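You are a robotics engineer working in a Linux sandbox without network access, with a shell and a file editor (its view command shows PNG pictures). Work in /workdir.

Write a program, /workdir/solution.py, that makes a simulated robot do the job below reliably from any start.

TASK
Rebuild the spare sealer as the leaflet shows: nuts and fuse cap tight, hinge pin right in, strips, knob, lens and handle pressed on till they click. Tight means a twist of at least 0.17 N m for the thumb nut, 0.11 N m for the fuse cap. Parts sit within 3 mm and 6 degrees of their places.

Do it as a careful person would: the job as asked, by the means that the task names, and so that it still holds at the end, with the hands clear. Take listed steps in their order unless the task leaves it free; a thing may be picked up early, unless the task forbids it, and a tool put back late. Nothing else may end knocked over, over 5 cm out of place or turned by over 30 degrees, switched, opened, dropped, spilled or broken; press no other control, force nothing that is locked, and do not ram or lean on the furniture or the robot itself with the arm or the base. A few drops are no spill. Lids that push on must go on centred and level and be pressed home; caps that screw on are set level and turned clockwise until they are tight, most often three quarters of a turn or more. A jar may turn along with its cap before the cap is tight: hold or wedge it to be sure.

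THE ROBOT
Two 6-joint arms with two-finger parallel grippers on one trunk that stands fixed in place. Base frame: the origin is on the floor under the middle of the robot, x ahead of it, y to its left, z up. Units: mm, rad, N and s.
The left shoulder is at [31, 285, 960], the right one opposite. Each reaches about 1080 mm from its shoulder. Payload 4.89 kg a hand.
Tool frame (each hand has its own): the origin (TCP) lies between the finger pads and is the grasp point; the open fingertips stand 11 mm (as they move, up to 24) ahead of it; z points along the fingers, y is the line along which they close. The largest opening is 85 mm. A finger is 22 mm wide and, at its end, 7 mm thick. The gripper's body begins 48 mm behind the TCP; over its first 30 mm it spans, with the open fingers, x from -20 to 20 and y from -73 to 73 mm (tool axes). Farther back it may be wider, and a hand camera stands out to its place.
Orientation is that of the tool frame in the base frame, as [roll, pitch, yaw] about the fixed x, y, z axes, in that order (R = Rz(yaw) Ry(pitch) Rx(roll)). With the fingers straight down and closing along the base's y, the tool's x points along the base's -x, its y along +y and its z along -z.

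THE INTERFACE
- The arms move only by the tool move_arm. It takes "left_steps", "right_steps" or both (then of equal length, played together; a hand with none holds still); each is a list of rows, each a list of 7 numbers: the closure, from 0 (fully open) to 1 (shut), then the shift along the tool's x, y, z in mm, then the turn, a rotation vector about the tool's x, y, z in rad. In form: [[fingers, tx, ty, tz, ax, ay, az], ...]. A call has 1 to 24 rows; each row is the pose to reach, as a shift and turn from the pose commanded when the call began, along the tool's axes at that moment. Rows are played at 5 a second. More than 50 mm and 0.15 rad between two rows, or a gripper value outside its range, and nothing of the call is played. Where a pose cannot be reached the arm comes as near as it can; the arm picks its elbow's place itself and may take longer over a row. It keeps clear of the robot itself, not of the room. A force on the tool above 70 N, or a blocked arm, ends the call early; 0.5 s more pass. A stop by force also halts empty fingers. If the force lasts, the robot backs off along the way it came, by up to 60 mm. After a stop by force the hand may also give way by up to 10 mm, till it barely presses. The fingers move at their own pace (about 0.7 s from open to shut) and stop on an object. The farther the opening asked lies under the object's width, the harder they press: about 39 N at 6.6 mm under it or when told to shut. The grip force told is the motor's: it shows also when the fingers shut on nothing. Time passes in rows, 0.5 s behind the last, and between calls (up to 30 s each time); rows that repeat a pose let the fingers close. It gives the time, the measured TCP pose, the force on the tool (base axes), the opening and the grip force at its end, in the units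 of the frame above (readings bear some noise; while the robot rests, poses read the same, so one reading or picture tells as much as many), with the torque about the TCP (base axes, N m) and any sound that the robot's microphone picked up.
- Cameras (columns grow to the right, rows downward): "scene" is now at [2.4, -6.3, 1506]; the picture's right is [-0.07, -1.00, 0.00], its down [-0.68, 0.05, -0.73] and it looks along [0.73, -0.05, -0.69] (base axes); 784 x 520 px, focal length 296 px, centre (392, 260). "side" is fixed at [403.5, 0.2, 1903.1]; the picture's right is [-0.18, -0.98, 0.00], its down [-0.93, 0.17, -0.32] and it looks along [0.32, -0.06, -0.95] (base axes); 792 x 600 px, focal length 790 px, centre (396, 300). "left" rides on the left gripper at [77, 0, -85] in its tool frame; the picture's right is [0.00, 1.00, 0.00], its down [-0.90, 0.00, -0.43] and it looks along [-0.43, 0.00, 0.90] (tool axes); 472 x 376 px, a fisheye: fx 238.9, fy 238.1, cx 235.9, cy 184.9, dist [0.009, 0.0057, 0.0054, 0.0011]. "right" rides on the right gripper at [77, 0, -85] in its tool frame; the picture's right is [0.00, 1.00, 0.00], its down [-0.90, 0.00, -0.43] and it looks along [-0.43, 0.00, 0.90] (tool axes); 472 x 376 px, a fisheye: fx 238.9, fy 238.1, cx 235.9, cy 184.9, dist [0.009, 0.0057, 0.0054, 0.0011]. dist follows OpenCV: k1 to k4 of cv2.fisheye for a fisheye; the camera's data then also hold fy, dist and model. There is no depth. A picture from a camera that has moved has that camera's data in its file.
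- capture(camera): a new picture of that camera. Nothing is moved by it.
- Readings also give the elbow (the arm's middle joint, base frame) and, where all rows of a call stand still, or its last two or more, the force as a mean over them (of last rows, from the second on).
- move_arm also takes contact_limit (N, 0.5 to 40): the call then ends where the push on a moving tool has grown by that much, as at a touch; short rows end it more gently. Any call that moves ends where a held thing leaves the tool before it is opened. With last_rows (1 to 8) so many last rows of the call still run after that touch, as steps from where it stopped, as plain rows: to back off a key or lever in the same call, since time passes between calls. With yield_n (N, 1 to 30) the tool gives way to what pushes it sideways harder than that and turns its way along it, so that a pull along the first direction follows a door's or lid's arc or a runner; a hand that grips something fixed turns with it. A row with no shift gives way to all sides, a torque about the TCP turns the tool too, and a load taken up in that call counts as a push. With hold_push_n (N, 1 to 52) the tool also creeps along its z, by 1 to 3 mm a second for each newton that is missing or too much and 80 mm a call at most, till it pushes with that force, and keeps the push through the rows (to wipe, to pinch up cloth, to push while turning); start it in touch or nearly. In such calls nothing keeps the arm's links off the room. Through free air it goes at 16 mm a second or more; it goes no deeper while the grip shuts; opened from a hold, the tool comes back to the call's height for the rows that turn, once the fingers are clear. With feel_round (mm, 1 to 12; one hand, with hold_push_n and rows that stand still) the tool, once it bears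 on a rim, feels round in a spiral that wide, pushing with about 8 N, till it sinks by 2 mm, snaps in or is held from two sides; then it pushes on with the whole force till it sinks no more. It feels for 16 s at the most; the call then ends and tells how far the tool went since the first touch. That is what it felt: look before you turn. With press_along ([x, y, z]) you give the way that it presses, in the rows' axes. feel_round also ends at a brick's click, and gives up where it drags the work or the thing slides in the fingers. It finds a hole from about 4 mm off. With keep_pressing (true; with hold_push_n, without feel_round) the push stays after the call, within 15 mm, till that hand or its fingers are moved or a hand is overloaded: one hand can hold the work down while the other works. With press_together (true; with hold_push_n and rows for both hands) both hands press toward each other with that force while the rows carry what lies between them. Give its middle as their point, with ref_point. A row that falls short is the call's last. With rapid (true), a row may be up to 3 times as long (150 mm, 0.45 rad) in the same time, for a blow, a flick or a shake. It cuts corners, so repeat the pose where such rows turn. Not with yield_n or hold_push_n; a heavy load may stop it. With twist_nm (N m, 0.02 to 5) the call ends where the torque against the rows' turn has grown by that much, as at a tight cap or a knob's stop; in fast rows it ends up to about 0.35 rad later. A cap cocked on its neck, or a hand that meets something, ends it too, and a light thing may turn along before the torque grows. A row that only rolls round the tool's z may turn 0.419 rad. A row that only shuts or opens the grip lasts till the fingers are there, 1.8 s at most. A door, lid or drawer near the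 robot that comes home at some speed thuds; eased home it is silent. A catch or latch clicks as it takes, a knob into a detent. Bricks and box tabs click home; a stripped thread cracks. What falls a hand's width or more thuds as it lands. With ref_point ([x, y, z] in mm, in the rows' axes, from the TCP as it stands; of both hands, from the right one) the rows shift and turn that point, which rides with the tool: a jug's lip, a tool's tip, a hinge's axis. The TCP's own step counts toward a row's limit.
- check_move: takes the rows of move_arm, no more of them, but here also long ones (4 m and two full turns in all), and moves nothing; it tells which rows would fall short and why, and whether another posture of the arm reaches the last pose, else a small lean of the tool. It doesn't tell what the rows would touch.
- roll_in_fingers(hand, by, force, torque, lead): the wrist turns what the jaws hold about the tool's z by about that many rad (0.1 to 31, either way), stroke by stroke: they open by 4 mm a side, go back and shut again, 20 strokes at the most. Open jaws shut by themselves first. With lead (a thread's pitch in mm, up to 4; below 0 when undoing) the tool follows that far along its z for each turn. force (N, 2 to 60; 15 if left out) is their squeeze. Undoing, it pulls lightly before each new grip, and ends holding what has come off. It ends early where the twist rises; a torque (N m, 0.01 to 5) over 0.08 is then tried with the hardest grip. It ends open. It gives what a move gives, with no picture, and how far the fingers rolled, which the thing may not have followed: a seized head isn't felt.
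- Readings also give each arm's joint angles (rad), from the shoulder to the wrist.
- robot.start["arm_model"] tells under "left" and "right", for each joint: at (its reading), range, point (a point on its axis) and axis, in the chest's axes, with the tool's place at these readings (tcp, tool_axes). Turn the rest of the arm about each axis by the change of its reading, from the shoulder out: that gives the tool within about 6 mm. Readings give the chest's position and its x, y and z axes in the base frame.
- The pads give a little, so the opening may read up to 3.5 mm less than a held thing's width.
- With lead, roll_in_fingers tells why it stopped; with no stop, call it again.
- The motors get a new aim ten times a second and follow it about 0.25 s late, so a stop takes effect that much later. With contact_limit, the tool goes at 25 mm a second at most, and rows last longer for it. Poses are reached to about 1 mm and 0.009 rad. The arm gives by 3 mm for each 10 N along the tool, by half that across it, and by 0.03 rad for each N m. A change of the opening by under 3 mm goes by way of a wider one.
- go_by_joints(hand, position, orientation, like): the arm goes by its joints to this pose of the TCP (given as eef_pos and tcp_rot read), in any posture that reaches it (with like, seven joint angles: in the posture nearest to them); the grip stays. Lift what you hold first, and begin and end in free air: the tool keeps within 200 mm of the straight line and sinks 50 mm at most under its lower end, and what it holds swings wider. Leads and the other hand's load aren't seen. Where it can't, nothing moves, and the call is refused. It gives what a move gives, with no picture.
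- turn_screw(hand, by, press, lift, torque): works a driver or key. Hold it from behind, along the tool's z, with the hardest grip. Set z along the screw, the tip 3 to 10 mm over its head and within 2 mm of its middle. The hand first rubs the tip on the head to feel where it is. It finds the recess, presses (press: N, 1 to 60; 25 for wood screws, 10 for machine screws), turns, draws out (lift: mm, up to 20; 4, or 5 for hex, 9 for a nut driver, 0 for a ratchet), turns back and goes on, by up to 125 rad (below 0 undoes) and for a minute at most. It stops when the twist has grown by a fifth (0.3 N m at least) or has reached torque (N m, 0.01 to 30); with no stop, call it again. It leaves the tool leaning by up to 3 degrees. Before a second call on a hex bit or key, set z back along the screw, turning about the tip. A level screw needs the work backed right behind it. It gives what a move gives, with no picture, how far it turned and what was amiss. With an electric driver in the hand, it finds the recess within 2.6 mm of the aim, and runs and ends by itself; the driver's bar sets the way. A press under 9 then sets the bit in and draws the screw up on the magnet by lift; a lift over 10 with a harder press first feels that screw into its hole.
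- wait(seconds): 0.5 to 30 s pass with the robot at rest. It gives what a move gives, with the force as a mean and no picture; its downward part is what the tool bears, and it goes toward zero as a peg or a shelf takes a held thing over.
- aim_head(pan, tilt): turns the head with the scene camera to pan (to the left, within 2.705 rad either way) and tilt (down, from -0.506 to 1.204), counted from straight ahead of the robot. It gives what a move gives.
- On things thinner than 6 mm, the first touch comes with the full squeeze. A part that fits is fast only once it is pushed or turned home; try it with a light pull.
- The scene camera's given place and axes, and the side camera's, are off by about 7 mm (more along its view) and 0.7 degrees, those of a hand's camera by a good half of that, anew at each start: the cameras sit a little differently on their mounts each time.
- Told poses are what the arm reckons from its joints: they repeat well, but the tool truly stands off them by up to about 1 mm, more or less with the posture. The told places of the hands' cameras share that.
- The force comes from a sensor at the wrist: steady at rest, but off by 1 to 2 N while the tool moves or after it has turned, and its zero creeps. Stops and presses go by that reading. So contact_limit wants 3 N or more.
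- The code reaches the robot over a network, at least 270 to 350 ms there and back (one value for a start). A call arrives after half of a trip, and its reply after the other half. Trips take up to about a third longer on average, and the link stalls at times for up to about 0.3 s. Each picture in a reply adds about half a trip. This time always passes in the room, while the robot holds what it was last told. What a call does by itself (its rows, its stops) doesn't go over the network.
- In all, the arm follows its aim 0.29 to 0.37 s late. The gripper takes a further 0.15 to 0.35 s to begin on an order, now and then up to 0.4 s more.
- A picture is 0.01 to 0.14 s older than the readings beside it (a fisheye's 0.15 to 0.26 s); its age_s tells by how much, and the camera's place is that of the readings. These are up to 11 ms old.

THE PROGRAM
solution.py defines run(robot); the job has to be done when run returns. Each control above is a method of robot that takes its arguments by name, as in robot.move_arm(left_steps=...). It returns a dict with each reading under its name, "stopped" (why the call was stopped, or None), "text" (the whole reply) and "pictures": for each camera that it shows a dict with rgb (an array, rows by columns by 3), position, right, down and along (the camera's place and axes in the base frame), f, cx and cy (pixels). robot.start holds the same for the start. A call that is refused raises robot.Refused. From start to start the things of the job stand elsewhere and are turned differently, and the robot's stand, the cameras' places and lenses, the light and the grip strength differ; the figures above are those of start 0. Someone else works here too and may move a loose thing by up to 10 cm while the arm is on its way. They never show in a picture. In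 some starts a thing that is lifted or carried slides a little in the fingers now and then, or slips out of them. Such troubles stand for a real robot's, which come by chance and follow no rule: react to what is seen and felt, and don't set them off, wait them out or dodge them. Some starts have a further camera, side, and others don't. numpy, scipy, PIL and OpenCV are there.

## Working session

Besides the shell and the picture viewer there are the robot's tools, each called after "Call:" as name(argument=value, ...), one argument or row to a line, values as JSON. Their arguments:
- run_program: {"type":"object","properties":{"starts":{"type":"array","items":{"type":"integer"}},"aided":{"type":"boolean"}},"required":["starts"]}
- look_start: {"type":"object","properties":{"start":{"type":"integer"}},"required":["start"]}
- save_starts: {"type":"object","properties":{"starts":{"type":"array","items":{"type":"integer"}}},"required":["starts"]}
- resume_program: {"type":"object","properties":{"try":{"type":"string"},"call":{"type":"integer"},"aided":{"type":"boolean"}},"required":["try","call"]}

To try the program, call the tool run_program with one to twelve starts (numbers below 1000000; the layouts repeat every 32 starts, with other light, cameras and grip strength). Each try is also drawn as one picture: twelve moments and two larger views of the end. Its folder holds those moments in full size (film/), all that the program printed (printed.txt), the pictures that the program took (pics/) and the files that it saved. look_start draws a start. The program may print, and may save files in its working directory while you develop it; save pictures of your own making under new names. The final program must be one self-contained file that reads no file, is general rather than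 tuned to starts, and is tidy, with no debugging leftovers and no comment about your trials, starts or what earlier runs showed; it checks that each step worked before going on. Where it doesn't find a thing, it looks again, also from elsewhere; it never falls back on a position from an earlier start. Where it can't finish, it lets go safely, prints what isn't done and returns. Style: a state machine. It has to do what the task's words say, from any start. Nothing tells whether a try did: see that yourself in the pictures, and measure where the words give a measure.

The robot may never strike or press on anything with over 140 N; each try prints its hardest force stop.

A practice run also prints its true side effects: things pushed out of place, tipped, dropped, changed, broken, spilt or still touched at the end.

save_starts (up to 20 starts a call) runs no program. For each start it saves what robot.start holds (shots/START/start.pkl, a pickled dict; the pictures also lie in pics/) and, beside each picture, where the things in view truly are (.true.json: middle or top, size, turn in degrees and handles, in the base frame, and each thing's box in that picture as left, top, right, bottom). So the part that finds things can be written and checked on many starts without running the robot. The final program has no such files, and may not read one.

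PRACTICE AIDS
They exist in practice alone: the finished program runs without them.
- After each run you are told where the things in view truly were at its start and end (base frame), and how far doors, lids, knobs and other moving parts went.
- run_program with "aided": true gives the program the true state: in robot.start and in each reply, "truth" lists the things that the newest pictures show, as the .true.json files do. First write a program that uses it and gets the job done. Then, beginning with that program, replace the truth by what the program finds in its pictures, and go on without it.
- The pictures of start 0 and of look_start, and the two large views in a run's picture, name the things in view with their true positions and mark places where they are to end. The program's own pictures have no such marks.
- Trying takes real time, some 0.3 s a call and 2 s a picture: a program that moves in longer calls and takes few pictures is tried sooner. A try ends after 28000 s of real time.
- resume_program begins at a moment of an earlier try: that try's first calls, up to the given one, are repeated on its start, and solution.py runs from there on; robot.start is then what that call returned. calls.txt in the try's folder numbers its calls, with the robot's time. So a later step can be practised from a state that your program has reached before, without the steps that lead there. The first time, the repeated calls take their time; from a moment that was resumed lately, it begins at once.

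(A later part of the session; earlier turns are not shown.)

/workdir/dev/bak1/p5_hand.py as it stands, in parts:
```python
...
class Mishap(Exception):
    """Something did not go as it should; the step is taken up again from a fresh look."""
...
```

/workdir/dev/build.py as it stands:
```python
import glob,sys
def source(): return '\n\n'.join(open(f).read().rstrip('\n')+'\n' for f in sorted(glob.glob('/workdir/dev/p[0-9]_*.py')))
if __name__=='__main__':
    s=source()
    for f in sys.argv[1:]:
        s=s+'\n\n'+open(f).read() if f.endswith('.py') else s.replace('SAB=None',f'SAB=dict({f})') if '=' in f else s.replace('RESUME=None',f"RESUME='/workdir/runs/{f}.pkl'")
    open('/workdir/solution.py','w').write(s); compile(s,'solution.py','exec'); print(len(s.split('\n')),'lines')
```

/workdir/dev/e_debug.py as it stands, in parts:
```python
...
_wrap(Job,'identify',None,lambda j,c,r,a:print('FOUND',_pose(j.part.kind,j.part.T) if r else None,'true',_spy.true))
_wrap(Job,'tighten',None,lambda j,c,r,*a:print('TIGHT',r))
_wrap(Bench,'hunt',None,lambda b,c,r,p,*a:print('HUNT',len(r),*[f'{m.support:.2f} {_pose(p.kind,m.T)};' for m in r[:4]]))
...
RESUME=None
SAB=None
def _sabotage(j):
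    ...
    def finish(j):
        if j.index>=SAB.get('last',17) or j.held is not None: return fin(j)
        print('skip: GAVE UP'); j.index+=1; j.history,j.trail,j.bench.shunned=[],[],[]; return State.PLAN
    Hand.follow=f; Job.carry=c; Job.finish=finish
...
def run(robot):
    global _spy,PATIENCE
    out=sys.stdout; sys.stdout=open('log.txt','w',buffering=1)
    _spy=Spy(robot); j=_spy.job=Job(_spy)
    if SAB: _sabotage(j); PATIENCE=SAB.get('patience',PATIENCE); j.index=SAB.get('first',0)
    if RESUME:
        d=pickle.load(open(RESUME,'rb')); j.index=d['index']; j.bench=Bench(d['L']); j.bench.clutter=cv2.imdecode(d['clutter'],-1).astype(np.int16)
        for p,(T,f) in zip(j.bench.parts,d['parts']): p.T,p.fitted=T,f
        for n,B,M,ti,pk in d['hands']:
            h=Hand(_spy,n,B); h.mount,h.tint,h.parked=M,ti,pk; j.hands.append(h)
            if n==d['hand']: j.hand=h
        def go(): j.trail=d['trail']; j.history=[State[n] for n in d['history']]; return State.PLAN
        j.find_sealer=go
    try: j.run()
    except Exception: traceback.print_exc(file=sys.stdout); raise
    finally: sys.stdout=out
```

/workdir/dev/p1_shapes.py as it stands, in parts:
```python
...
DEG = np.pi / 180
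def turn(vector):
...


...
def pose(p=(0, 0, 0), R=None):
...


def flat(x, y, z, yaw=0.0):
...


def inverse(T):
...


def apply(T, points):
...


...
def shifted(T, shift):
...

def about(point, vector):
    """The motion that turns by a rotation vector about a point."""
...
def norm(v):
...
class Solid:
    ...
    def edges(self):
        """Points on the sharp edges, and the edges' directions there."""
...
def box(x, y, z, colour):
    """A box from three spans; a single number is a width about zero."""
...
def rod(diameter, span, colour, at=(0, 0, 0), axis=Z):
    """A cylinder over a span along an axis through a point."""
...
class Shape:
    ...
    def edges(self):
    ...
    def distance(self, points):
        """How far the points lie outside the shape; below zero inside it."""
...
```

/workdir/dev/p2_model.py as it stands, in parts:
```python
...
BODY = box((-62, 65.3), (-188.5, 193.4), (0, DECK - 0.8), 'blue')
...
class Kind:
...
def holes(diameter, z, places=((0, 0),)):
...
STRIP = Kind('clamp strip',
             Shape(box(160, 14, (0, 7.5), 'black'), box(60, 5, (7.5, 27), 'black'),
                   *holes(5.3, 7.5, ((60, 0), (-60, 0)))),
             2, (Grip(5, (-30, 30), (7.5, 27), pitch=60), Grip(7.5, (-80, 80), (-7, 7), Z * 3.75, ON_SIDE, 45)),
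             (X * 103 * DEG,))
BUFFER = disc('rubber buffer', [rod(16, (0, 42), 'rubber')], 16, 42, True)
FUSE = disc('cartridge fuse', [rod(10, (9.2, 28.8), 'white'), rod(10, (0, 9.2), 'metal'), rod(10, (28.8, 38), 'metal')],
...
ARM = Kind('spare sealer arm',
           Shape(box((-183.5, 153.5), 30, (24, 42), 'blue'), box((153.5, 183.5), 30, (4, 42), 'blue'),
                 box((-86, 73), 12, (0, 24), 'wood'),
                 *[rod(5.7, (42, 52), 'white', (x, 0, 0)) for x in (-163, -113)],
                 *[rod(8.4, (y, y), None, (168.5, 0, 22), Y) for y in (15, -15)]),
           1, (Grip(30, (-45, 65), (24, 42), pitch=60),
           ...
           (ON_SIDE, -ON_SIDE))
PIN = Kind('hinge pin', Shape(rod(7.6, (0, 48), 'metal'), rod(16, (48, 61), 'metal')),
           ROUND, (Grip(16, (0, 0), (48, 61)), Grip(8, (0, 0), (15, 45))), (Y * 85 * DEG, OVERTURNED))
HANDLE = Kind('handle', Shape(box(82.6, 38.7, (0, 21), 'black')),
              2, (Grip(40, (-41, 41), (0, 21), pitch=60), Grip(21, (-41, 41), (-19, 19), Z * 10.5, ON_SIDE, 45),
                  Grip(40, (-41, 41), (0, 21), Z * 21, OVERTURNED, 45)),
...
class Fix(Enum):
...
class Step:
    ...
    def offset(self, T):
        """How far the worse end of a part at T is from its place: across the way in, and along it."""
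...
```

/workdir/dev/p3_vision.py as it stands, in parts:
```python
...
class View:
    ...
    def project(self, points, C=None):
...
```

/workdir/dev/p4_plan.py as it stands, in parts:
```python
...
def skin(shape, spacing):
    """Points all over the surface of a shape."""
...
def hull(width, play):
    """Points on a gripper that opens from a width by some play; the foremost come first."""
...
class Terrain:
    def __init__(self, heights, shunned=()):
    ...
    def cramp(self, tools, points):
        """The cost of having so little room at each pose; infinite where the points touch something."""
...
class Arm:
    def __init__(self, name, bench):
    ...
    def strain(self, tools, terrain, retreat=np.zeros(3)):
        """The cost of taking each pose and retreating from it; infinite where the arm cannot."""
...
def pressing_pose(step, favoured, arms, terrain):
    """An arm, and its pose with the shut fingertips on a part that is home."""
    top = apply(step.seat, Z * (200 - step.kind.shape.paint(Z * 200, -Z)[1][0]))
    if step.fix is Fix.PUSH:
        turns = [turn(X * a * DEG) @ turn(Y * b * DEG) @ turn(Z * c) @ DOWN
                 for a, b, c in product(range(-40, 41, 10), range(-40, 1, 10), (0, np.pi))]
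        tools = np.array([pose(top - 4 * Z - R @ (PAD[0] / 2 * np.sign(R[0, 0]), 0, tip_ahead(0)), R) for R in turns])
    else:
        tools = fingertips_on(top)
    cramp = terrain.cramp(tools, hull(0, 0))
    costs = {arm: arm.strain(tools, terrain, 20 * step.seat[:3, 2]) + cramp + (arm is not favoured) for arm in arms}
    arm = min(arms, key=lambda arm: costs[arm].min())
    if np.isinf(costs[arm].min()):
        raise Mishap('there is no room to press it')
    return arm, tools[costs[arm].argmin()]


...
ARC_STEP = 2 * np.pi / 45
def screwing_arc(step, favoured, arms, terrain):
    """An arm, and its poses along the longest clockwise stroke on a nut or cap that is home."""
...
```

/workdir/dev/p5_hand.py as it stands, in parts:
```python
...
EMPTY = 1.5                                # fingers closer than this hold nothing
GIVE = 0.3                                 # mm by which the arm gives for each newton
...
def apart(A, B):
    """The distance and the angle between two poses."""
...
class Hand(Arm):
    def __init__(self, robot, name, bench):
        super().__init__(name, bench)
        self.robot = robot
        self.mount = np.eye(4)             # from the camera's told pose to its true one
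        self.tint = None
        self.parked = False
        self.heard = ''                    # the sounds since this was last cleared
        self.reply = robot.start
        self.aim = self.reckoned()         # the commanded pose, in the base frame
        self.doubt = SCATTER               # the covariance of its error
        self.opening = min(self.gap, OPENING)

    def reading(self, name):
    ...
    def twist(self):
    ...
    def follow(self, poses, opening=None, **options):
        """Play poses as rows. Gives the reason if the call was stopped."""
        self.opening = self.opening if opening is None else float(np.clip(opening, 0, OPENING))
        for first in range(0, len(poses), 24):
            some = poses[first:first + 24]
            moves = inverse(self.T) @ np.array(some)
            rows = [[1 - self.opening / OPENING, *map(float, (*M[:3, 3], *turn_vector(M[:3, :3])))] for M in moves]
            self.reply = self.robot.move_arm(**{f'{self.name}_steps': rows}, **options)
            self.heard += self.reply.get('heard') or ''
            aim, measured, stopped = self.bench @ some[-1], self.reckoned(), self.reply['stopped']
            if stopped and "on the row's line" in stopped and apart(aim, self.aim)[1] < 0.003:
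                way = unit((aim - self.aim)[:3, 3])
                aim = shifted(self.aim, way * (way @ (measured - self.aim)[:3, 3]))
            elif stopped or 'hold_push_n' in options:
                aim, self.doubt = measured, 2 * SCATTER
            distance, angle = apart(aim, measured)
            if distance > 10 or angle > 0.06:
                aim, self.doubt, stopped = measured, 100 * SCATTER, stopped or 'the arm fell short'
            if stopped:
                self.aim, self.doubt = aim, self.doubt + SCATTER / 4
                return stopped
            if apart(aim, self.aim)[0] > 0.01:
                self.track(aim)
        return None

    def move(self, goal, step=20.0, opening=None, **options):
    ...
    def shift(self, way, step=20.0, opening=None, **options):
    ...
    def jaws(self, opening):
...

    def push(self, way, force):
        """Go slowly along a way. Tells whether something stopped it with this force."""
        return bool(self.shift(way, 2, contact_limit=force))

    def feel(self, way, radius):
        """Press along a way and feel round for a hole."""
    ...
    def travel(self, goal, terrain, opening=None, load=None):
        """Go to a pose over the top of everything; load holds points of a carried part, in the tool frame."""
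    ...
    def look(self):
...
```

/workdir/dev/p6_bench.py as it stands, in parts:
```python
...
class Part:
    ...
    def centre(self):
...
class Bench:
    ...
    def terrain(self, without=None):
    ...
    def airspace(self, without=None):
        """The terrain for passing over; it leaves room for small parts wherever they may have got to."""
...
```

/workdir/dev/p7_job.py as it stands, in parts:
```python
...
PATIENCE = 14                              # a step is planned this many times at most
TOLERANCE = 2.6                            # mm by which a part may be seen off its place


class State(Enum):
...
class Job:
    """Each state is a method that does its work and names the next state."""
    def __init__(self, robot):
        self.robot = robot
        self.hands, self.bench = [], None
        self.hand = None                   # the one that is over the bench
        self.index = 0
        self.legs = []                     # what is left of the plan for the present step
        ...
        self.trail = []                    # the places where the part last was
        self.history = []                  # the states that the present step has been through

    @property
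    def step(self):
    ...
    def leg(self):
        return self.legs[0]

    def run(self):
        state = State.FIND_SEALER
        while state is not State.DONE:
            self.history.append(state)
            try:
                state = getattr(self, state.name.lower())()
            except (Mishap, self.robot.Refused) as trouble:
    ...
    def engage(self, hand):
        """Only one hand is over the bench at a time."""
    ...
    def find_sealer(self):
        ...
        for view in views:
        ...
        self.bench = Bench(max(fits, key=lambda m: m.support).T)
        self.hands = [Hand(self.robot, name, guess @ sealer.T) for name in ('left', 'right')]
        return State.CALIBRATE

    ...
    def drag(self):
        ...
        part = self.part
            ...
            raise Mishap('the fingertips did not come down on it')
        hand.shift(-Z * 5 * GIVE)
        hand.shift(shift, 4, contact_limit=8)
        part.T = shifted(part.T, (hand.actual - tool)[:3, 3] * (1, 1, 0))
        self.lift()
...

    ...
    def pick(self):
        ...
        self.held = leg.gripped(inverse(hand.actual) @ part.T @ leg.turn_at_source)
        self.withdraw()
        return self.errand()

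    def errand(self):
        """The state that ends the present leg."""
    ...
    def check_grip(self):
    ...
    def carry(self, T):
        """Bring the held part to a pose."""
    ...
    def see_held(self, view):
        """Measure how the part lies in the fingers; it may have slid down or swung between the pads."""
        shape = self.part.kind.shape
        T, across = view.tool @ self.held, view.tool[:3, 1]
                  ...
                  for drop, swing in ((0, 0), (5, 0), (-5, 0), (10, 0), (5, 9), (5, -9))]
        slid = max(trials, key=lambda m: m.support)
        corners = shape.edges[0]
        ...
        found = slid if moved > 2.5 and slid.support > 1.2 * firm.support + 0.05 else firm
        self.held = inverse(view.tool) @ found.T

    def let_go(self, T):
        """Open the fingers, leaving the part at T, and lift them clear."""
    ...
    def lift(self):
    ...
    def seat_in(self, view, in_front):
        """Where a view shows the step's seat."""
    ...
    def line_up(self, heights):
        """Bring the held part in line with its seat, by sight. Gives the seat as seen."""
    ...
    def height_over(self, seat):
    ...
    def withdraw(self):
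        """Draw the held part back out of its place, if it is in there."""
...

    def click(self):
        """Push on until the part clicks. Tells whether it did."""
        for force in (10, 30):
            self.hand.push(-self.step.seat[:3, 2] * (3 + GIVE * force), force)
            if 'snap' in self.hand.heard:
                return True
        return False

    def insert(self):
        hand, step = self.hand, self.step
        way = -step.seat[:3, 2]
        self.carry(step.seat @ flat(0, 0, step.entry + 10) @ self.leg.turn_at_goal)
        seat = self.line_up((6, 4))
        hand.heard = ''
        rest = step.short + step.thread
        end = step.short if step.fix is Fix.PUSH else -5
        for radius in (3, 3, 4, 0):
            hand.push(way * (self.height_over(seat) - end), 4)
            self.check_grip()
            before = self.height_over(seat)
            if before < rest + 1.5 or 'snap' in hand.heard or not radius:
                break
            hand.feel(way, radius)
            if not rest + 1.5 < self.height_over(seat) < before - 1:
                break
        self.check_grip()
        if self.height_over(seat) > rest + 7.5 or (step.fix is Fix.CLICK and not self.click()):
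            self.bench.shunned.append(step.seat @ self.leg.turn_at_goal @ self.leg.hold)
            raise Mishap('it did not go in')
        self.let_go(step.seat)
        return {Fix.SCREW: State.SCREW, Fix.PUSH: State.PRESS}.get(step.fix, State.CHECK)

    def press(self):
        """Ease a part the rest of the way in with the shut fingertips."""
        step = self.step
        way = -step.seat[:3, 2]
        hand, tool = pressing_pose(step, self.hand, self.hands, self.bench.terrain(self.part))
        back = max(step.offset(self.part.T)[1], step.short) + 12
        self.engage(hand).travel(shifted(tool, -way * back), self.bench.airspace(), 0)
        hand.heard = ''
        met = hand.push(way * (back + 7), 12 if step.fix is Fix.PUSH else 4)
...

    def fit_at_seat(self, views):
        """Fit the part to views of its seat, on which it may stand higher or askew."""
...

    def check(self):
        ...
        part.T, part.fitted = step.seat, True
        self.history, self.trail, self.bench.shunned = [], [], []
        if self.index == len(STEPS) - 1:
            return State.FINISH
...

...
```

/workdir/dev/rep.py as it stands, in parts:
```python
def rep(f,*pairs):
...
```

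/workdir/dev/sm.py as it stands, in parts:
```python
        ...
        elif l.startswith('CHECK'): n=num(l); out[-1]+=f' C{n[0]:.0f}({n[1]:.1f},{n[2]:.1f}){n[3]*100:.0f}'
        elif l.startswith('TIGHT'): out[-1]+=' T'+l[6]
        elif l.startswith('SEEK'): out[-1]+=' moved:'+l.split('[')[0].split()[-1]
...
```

View /workdir/v/a.png

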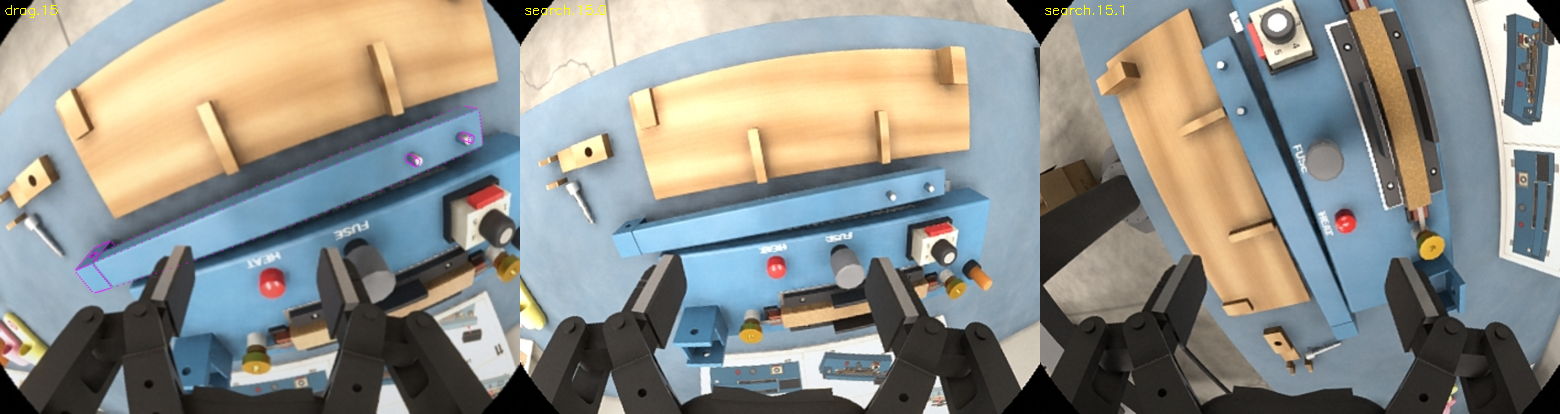

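```bash
cd /workdir; grep -h -B1 "conta8 >" runs/014_start26/log.txt | grep " g 0.0 " | sed 's/  */ /g' | cut -c1-100 | head -14;  grep -h -B1 "conta8 >" runs/014_start21/log.txt | grep " g 0.0 " | sed 's/  */ /g' | cut -c1-100; cat dev/e_exp.py; cat dev/e_1.py | head -30; cat /tmp/t15.py
```

```text
 #58 t146 l1 > [117.6 -57.5 38.3] F -0.9 0.4 3.2 M -0.07 -0.03 0.03 g 0.0 24.6 
 #59 t152 l24 conta8 > [134.5 35.7 38.2] F 0.2 -1.4 3.5 M -0.07 0.03 -0.03 g 0.0 25.0 
 #60 t156 l14 conta8 > [143.7 90.2 38.6] F -0.3 -0.9 3.2 M -0.1 -0.05 0.01 g 0.0 25.1 
 #565 t1302 l1 > [-91.6 -55.6 66.4] F 0.4 0.4 2.7 M -0.01 0.1 0.01 g 0.0 24.7 
 #566 t1304 l24 conta8 > [-94.6 -41.1 66.4] F -0.5 2.0 2.4 M 0.03 -0.03 -0.03 g 0.0 21.9 row 6: the 
 #587 t1404 l1 > [-92.1 -55.7 66.4] F -0.9 1.0 3.5 M -0.04 0.0 0.0 g 0.0 20.5 
 #588 t1406 l24 conta8 > [-92.8 -47.2 66.2] F -1.0 2.3 3.8 M 0.0 -0.08 0.01 g 0.0 24.9 row 4: the fo
 #609 t1506 l1 > [-91.7 -55.9 66.4] F 0.3 0.2 2.1 M -0.03 0.05 0.01 g 0.0 21.5 
 #610 t1507 l24 conta8 > [-92.3 -52.6 66.2] F -0.3 1.8 2.2 M 0.02 0.07 -0.03 g 0.0 21.4 row 3: the f
 #631 t1606 l1 > [-91.9 -55.9 66.2] F -0.6 0.5 2.7 M -0.04 -0.05 0.01 g 0.0 20.8 
 #632 t1608 l24 conta8 > [-92.3 -50.2 66.3] F -0.2 2.7 3.3 M 0.01 0.06 -0.02 g 0.0 23.9 row 4: the f
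 #653 t1708 l1 > [-91.7 -55.6 66.5] F -0.5 0.0 2.5 M 0.02 -0.04 -0.02 g 0.0 20.9 
 #654 t1710 l24 conta8 > [-92.5 -52.5 66.2] F -0.4 1.8 2.5 M -0.02 0.04 0.01 g 0.0 24.8 row 3: the f
 #675 t1806 l1 > [-91.7 -55.5 66.2] F -0.4 0.5 3.6 M 0.01 0.04 0.01 g 0.0 20.6 
 #56 t134 r1 > [ 88.3 -11.7 39.9] F 0.2 -0.5 2.2 M 0.07 0.03 0.01 g 0.0 12.5 
 #57 t140 r24 conta8 > [ 104.8 -101.2 40.1] F -0.7 1.5 3.7 M -0.02 0.01 0.0 g 0.0 11.7 
 #58 t142 r2 conta8 > [ 105.6 -108.8 39.9] F -0.7 1.5 5.4 M 0.06 0.0 -0.02 g 0.0 12.3 
def run(robot):
    global _spy
    out=sys.stdout; sys.stdout=open('log.txt','w',buffering=1)
    _spy=Spy(robot); j=_spy.job=Job(_spy); _spy.state='exp'
    n=int(os.getcwd().split('start')[-1].split('_')[0])
    Ts,L,B=pickle.load(open('/workdir/dev/worlds.pkl','rb'))[n%32]
    B=flat(863.3,round((B[1,3]+10)/50)*50-10,740)
    b=j.bench=Bench(L)
    for p,T in zip(b.parts,Ts): p.T=T
    j.hands=[Hand(_spy,k,B) for k in('left','right')]; Lh,R=j.hands
    def tr(h,name):
        o=robot.capture(camera=h.name); tt=o['truth']; tt=tt['things'] if isinstance(tt,dict) else tt
        r=[(apply(inverse(B),np.array(t['centre'],float)),t['yaw'],t['tilt']) for t in tt if t['name']==name]; print('TRUE',name,r); return r
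    def tool(tip,yaw=0,pitch=0,gap=0,roll=0):
        Rm=turn(Z*yaw*DEG)@turn(Y*pitch*DEG)@turn(X*roll*DEG)@DOWN; return pose(np.array(tip,float)-tip_ahead(gap)*Rm[:,2],Rm)
    try: experiment(n,j,b,Lh,R,tr,tool)
    except Exception: traceback.print_exc(file=sys.stdout)
    finally: sys.stdout=out
def experiment(n,j,b,Lh,R,tr,tool):
    air=b.airspace()
    if n==8:
        j.engage(R)
        for k,(pitch,press) in enumerate(((0,0.0),(0,-0.8),(0,0.7),(7.5,0))):
            if k==0: c=np.array([-173.3,20,9])
            R.travel(tool((c[0],c[1],80),90,pitch),air,14)
            c=tr(R,'heating element')[0][0]
            R.move(tool((c[0],c[1],20),90,pitch),5,contact_limit=5)
            R.move(tool((c[0],c[1],0),90,pitch),2,contact_limit=4); R.shift(Z*(press+.001)); R.jaws(0); R.shift(Z*25,5); tr(R,'heating element')
            R.shift(-Z*30,2,contact_limit=3); R.jaws(12); R.shift(Z*60); tr(R,'heating element')
    if n==0:
        j.engage(Lh)
        for gap in (20,50):
            Lh.travel(tool((-100,-20,80),90,0,gap),air,gap)
            for depth in (3,6,10,14,18,22,26,30,34,38,41):
                Lh.move(tool((-62-gap/2-(32 if depth>30 else 20),-20,49.2-depth),90,0,gap),5,contact_limit=8)
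                Lh.shift(X*30,1.5,contact_limit=3); print('PROFILE',gap,depth,-62-Lh.actual[0,3]-gap/2,Lh.force)
                Lh.move(tool((-62-gap/2-(32 if depth>29 else 20),-20,49.2-depth),90,0,gap))
            Lh.shift(Z*60)
    if n==1:
        j.engage(R)
        p=b.parts[0]; c=p.centre; yaw=wrap(2*yaw_of(p.T))/2/DEG
        R.travel(tool((c[0],c[1],80),yaw),air,0)
        for f,s in ((3,1),(8,-0.6),(15,0.6)):
            c=tr(R,'insulating bar')[0][0]
            R.move(tool((c[0],c[1],c[2]+15),yaw),5,contact_limit=5); R.shift(-Z*20,2,contact_limit=3); R.shift(-Z*f*GIVE)
            R.shift(p.T[:3,1]*12*s,2); R.shift(Z*50)
        tr(R,'insulating bar')
import sys; sys.path.insert(0,'/tmp')
from t10 import *
def desc(legs):
    if not np.isfinite(total(legs)): return 'NONE'
    return '>'.join(f"{l.hand.name[0]}{l.cost:.0f}"+('' if l.width==l.source.kind.grips[0].width else f'w{l.width}')+('' if l.source.play in(12,30) else f'p{l.source.play}')+'^'*l.goal.aloft for l in legs)
def full(st,T,arms,ter):
    legs=plan(st,T,arms,ter); txt=desc(legs)
    if txt=='NONE' or legs[0].source.least>5.5 or legs[0].source.play<7:
        d=dragging(st,T,arms,ter)
        txt+='|drag'+('NONE!!' if d is None else d[0].name[0]+str(d[2][:2].round().astype(int))+desc(plan(st,shifted(T,d[2]),arms,ter)))
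    return txt,legs
if __name__=='__main__':
  for s in map(int,sys.argv[1:]):
    b,B=world(s); arms=[Arm(n,B) for n in('left','right')]; t0=time.time(); print(s,int(B[1,3]),end=' ')
    for st,p in zip(STEPS,b.parts):
        if p.T is not None:
            ter=Terrain(b.heights(p)); txt,legs=full(st,p.T,arms,ter)
            if total(legs)>7 or 'drag' in txt: print(p.kind.name.split()[-1]+':'+txt,end=' ')
            if st.fix is Fix.SCREW:
                n=len(screwing_arc(st,legs[-1].hand,arms,ter)[1])
                if n<14: print('arc',n,end=' ')
            if st.fix is Fix.PUSH: pressing_pose(st,None,arms,ter)
        p.T=st.seat
    print(round(time.time()-t0),flush=True)
```

```bash
cd /workdir; cp -r dev/p[0-9]_*.py /tmp/; mkdir -p dev/bak2; cp dev/p[0-9]_*.py dev/e_debug.py dev/bak2/; cd dev; python3 - <<'E'
from rep import rep
rep('p2_model.py',
"[rod(16, (0, 42), 'rubber')], 16, 42, True)","[rod(16, (3.5, 38.5), 'rubber'), rod(13.2, (0, 42), 'rubber')], 16, 42, True)",
"""PIN = Kind('hinge pin', Shape(rod(7.6, (0, 48), 'metal'), rod(16, (48, 61), 'metal')),
""","""PIN = Kind('hinge pin',
           Shape(rod(6, (0, 3), 'metal'), rod(7.6, (3, 48), 'metal'), rod(16, (48, 58.5), 'metal'),
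                 rod(14.5, (58.5, 61), 'metal')),
""",
"Shape(box(160, 14, (0, 7.5), 'black'), box(60, 5, (7.5, 27), 'black'),\n                   *holes(5.3, 7.5,","Shape(box(159, 14, (0, 7), 'black'), box(60, 5, (7, 27), 'black'),\n                   *holes(5.3, 7,",
)
rep('p5_hand.py',
"    def __init__(self, robot, name, bench):","    def __init__(self, robot, name, bench, sounds):",
"        self.heard = ''                    # the sounds since this was last cleared\n","        self.sounds = sounds               # a list to which it adds what it hears\n",
"            self.heard += self.reply.get('heard') or ''\n","            self.sounds.append(self.reply.get('heard') or '')\n",
"            if apart(aim, self.aim)[0] > 0.01:","            if max(apart(aim, self.aim)) > 0.001:",
"""    def push(self, way, force):""",'''    def roll(self, poses):
        """Follow poses round the tool's axis, going on when a light grip is taken for a lost one."""
        while poses and self.follow(poses, rapid=True):
            if self.gap < EMPTY or 'left the tool' not in (self.reply['stopped'] or ''):
                raise Mishap(f'the {self.name} hand was held up in turning')
            poses = poses[np.argmin([apart(T, self.T)[1] for T in poses]) + 1:]

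    def push(self, way, force):''')
rep('p4_plan.py',
"""    cramp = terrain.cramp(tools, hull(0, 0))
    costs = {arm: arm.strain(tools, terrain, 20""","""    cramp = terrain.cramp(pose(Z * 2) @ tools, hull(0, 0))
    costs = {arm: arm.strain(tools, terrain, 20""")
rep('p7_job.py',
"        self.history = []                  # the states that the present step has been through\n",
"        self.history = []                  # the states that the present step has been through\n        self.sounds = []                   # what has been heard in it\n",
"""        return self.legs[0]

""","""        return self.legs[0]

    @property
    def clicked(self):
        heard = ' '.join(self.sounds)
        return heard.rfind('snap') > heard.rfind('pop')

""",
"Hand(self.robot, name, guess @ sealer.T)","Hand(self.robot, name, guess @ sealer.T, self.sounds)",
"""        hand.shift(-Z * 5 * GIVE)
        hand.shift(shift, 4, contact_limit=8)
""","""        force = 18 if part.kind is ARM else 7
        hand.shift(-Z * force * GIVE)
        hand.shift(shift, 4, contact_limit=force + 4)
""",
"""        self.withdraw()
        return self.errand()
""",'''        self.slide_out()
        self.withdraw()
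        return self.errand()

    def slide_out(self):
        """Draw a part that lies beside the sealer away from it; it may reach under it, between its feet."""
        points = apply(self.part.T, skin(self.part.kind.shape, 6))
        ways = (turn(Z * a * DEG) @ X * length for length in range(0, 40, 2) for a in range(0, 360, 45))
        way = next((way for way in ways if Shape(BODY).distance(points + way).min() > 2), 0 * X)
        if way.any() and self.part.centre[2] < 20:
            self.hand.shift(way + Z * 0.5, 4, contact_limit=15)
''',
("        slid = max(trials, key=lambda m: m.support)","        self.held = inverse(view.tool)"),
'''
        def credit(m):
            risen = max((pads - apply(m.T @ inverse(T), pads)) @ down, 0)
            return m.support - 0.04 * risen - (0 if kind.is_long else 1.4) * apart(m.T, T)[1]

        slid = max(trials, key=credit)
        corners = shape.edges[0]
        moved = norm(view.project(apply(slid.T, corners)) - view.project(apply(T, corners))).mean()
        found = slid if moved > 2.5 and credit(slid) > firm.support + 0.12 else firm
''',
'''it may have slid down or swung between the pads."""
        shape = self.part.kind.shape''','''it may have slid down or swung between the pads."""
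        kind, shape = self.part.kind, self.part.kind.shape''',
("    def click(self):","    def fit_at_seat"),
'''    def click(self):
        """Push on until the part clicks."""
        for force in (10, 30):
            self.hand.push(-self.step.seat[:3, 2] * (3 + GIVE * force), force)
            if self.clicked:
                break

    def insert(self):
        hand, step = self.hand, self.step
        way = -step.seat[:3, 2]
        self.carry(step.seat @ flat(0, 0, step.entry + 10) @ self.leg.turn_at_goal)
        seat = self.line_up((6, 4))
        rest = step.short + step.thread
        end = step.short if step.fix is Fix.PUSH else -5
        for radius in (3, 3, 4, 0):
            hand.push(way * (self.height_over(seat) - end), 4)
            self.check_grip()
            before = self.height_over(seat)
            if before < rest + 1.5 or self.clicked or not radius:
                break
            hand.feel(way, radius)
            if not rest + 1.5 < self.height_over(seat) < before - 1:
                break
        self.check_grip()
        entered = self.height_over(seat) < rest + 7.5 and step.offset(hand.actual @ self.held)[0] < 6.5
        if entered and step.fix is Fix.CLICK:
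            self.click()
            entered = self.height_over(seat) < step.entry - 3
        if not (entered or self.clicked):
            self.bench.shunned.append(step.seat @ self.leg.turn_at_goal @ self.leg.hold)
            raise Mishap('it did not go in')
        self.let_go(step.seat)
        if step.fix is Fix.PUSH or (step.fix is Fix.CLICK and not self.clicked):
            return State.PRESS
        return State.SCREW if step.fix is Fix.SCREW else State.CHECK

    def press(self):
        """Ease a part the rest of the way in with the shut fingertips."""
        step = self.step
        way = -step.seat[:3, 2]
        hand, tool = pressing_pose(step, self.hand, self.hands, self.bench.terrain(self.part))
        back = max(step.offset(self.part.T)[1], step.short) + 12
        self.engage(hand).travel(shifted(tool, Z * 35 - way * back), self.bench.airspace(), 0)
        if hand.shift(-Z * 35, 5, contact_limit=5):
            raise Mishap('the fingers met something on the way down')
        met = hand.push(way * (back + 7), 12 if step.fix is Fix.PUSH else 4)
        if met and (step.fix is not Fix.PUSH or (tool - hand.actual)[:3, 3] @ way > 2):
            hand.feel(way, 2)
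        if met and step.fix is Fix.CLICK:
            self.click()
        left = (tool - hand.actual)[:3, 3] @ way
        hand.shift(-way * 8)
        self.part.T = shifted(step.seat, -way * max(left, 0))
        self.lift()
        if not (self.clicked if step.fix is Fix.CLICK else met and left < TOLERANCE):
            raise Mishap('it could not be pressed home')
        return State.CHECK

    def screw(self):
        """Turn in strokes with a light grip until the twist rises, then tighten."""
        step, part = self.step, self.part
        hand, arc = screwing_arc(step, self.hand, self.hands, self.bench.terrain(part))
        width = step.kind.grips[0].width
        self.engage(hand).travel(shifted(arc[0], Z * 35), self.bench.airspace(), 50)
        seat = self.seat_in(hand.look(), part.solids)
        arc = seat @ inverse(step.seat) @ arc
        sweep = (len(arc) - 1) * ARC_STEP
        stroke = [shifted(T, Z * step.pitch * (sweep - k * ARC_STEP) / (2 * np.pi)) for k, T in enumerate(arc)]
        hand.jaws(width + 7)
        hand.move(stroke[0], 5, contact_limit=6)
        excess = 0.0                       # by how much the twists so far have passed what is asked
        for _ in range(int(1.3 * 2 * np.pi * step.thread / step.pitch / sweep) + 5):
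            hand.jaws(width - 5.5)
            if hand.reading('grasp_force') < 3 or hand.gap > width + 3:
                raise Mishap('it is not on its thread')
            twists = []
            for rows in (stroke[-5::-2][::-1], stroke[-3:-2], stroke[-1:]):    # a knurled rim bears unevenly
                hand.roll(rows)
                twists.append(hand.twist)
            hand.jaws(width + 7)
            stiff = max(twists) - hand.twist > 0.08
            hand.roll(stroke[-4::-3] + stroke[:1])
            if stiff:
                excess += max(self.tighten(seat[:3, 3], width, sweep) - step.torque, 0)
            if excess > TWIST_MARGIN:
                part.T = step.seat
                self.lift()
                return State.CHECK
        raise Mishap('it does not get tight')

    def tighten(self, centre, width, sweep):
        """Turn on by small steps with the hardest grip. Gives the greatest twist."""
        hand, start, slack = self.hand, self.hand.T, self.hand.twist
        hand.jaws(0)
        greatest = slack
        for angle in np.arange(1, 34) * min(1.5 * DEG, sweep / 33):
            hand.follow([about(centre, -Z * angle) @ start])
            greatest = max(greatest, hand.twist)
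            if greatest - slack > self.step.torque + 1.5 * TWIST_MARGIN:
                break
        hand.jaws(width + 7)
        slack = max(slack, hand.twist)
        hand.move(start)
        return greatest - slack

''',
"TOLERANCE = 2.6                            # mm by which a part may be seen off its place\n",
"TOLERANCE = 2.6                            # mm by which a part may be seen off its place\nTWIST_MARGIN = 0.055                       # N m\n",
"""        self.history, self.trail, self.bench.shunned = [], [], []
        if self.index""","""        for notes in (self.history, self.trail, self.sounds, self.bench.shunned):
            notes.clear()
        if self.index""")
rep('e_debug.py',"h=Hand(_spy,n,B)","h=Hand(_spy,n,B,j.sounds)","print('TIGHT',r)","print('TIGHT',round(r*100))","print('skip: GAVE UP'); j.index+=1;","print('skip: GAVE UP'); j.index+=1; j.sounds.clear();",
"    if RESUME:\n","""    if SAB and 'until' in SAB:
        pl=Job.plan
        def plan_(j):
            if _spy.t>SAB['until'] or j.index>SAB.get('last',17): print('skip: TIME'); return State.DONE
            return pl(j)
        Job.plan=plan_
    if RESUME:
""")
rep('sm.py',"' T'+l[6]","' T'+l[6:]")
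rep('e_exp.py',"Hand(_spy,k,B)","Hand(_spy,k,B,j.sounds)")
E
cd ..; python3 dev/build.py dev/e_debug.py "patience=8,until=2000"; grep -n "== plan 3\|== press 3" runs/014_start5/log.txt | head -4; grep -m1 "== plan 15" runs/014_start26/log.txt; ls runs/014_start5/st | sort -n | tr '\n' ' '
```

```text
2309 lines
213:== plan 3 heating element t242.8 call110 cpu29
261:== plan 3 heating element t301.2 call133 cpu31
262:== press 3 heating element t301.2 call133 cpu31
267:== plan 3 heating element t304.5 call135 cpu31
== plan 15 spare sealer arm t1272.7 call556 cpu74
50.pkl 75.pkl 91.pkl 110.pkl 133.pkl 135.pkl 149.pkl 151.pkl 165.pkl 172.pkl 186.pkl 285.pkl 288.pkl 300.pkl 374.pkl 388.pkl 399.pkl 413.pkl 435.pkl 459.pkl 469.pkl 483.pkl 495.pkl 520.pkl 537.pkl 553.pkl 568.pkl 586.pkl 635.pkl 638.pkl 650.pkl 667.pkl 690.pkl 708.pkl 729.pkl 
```

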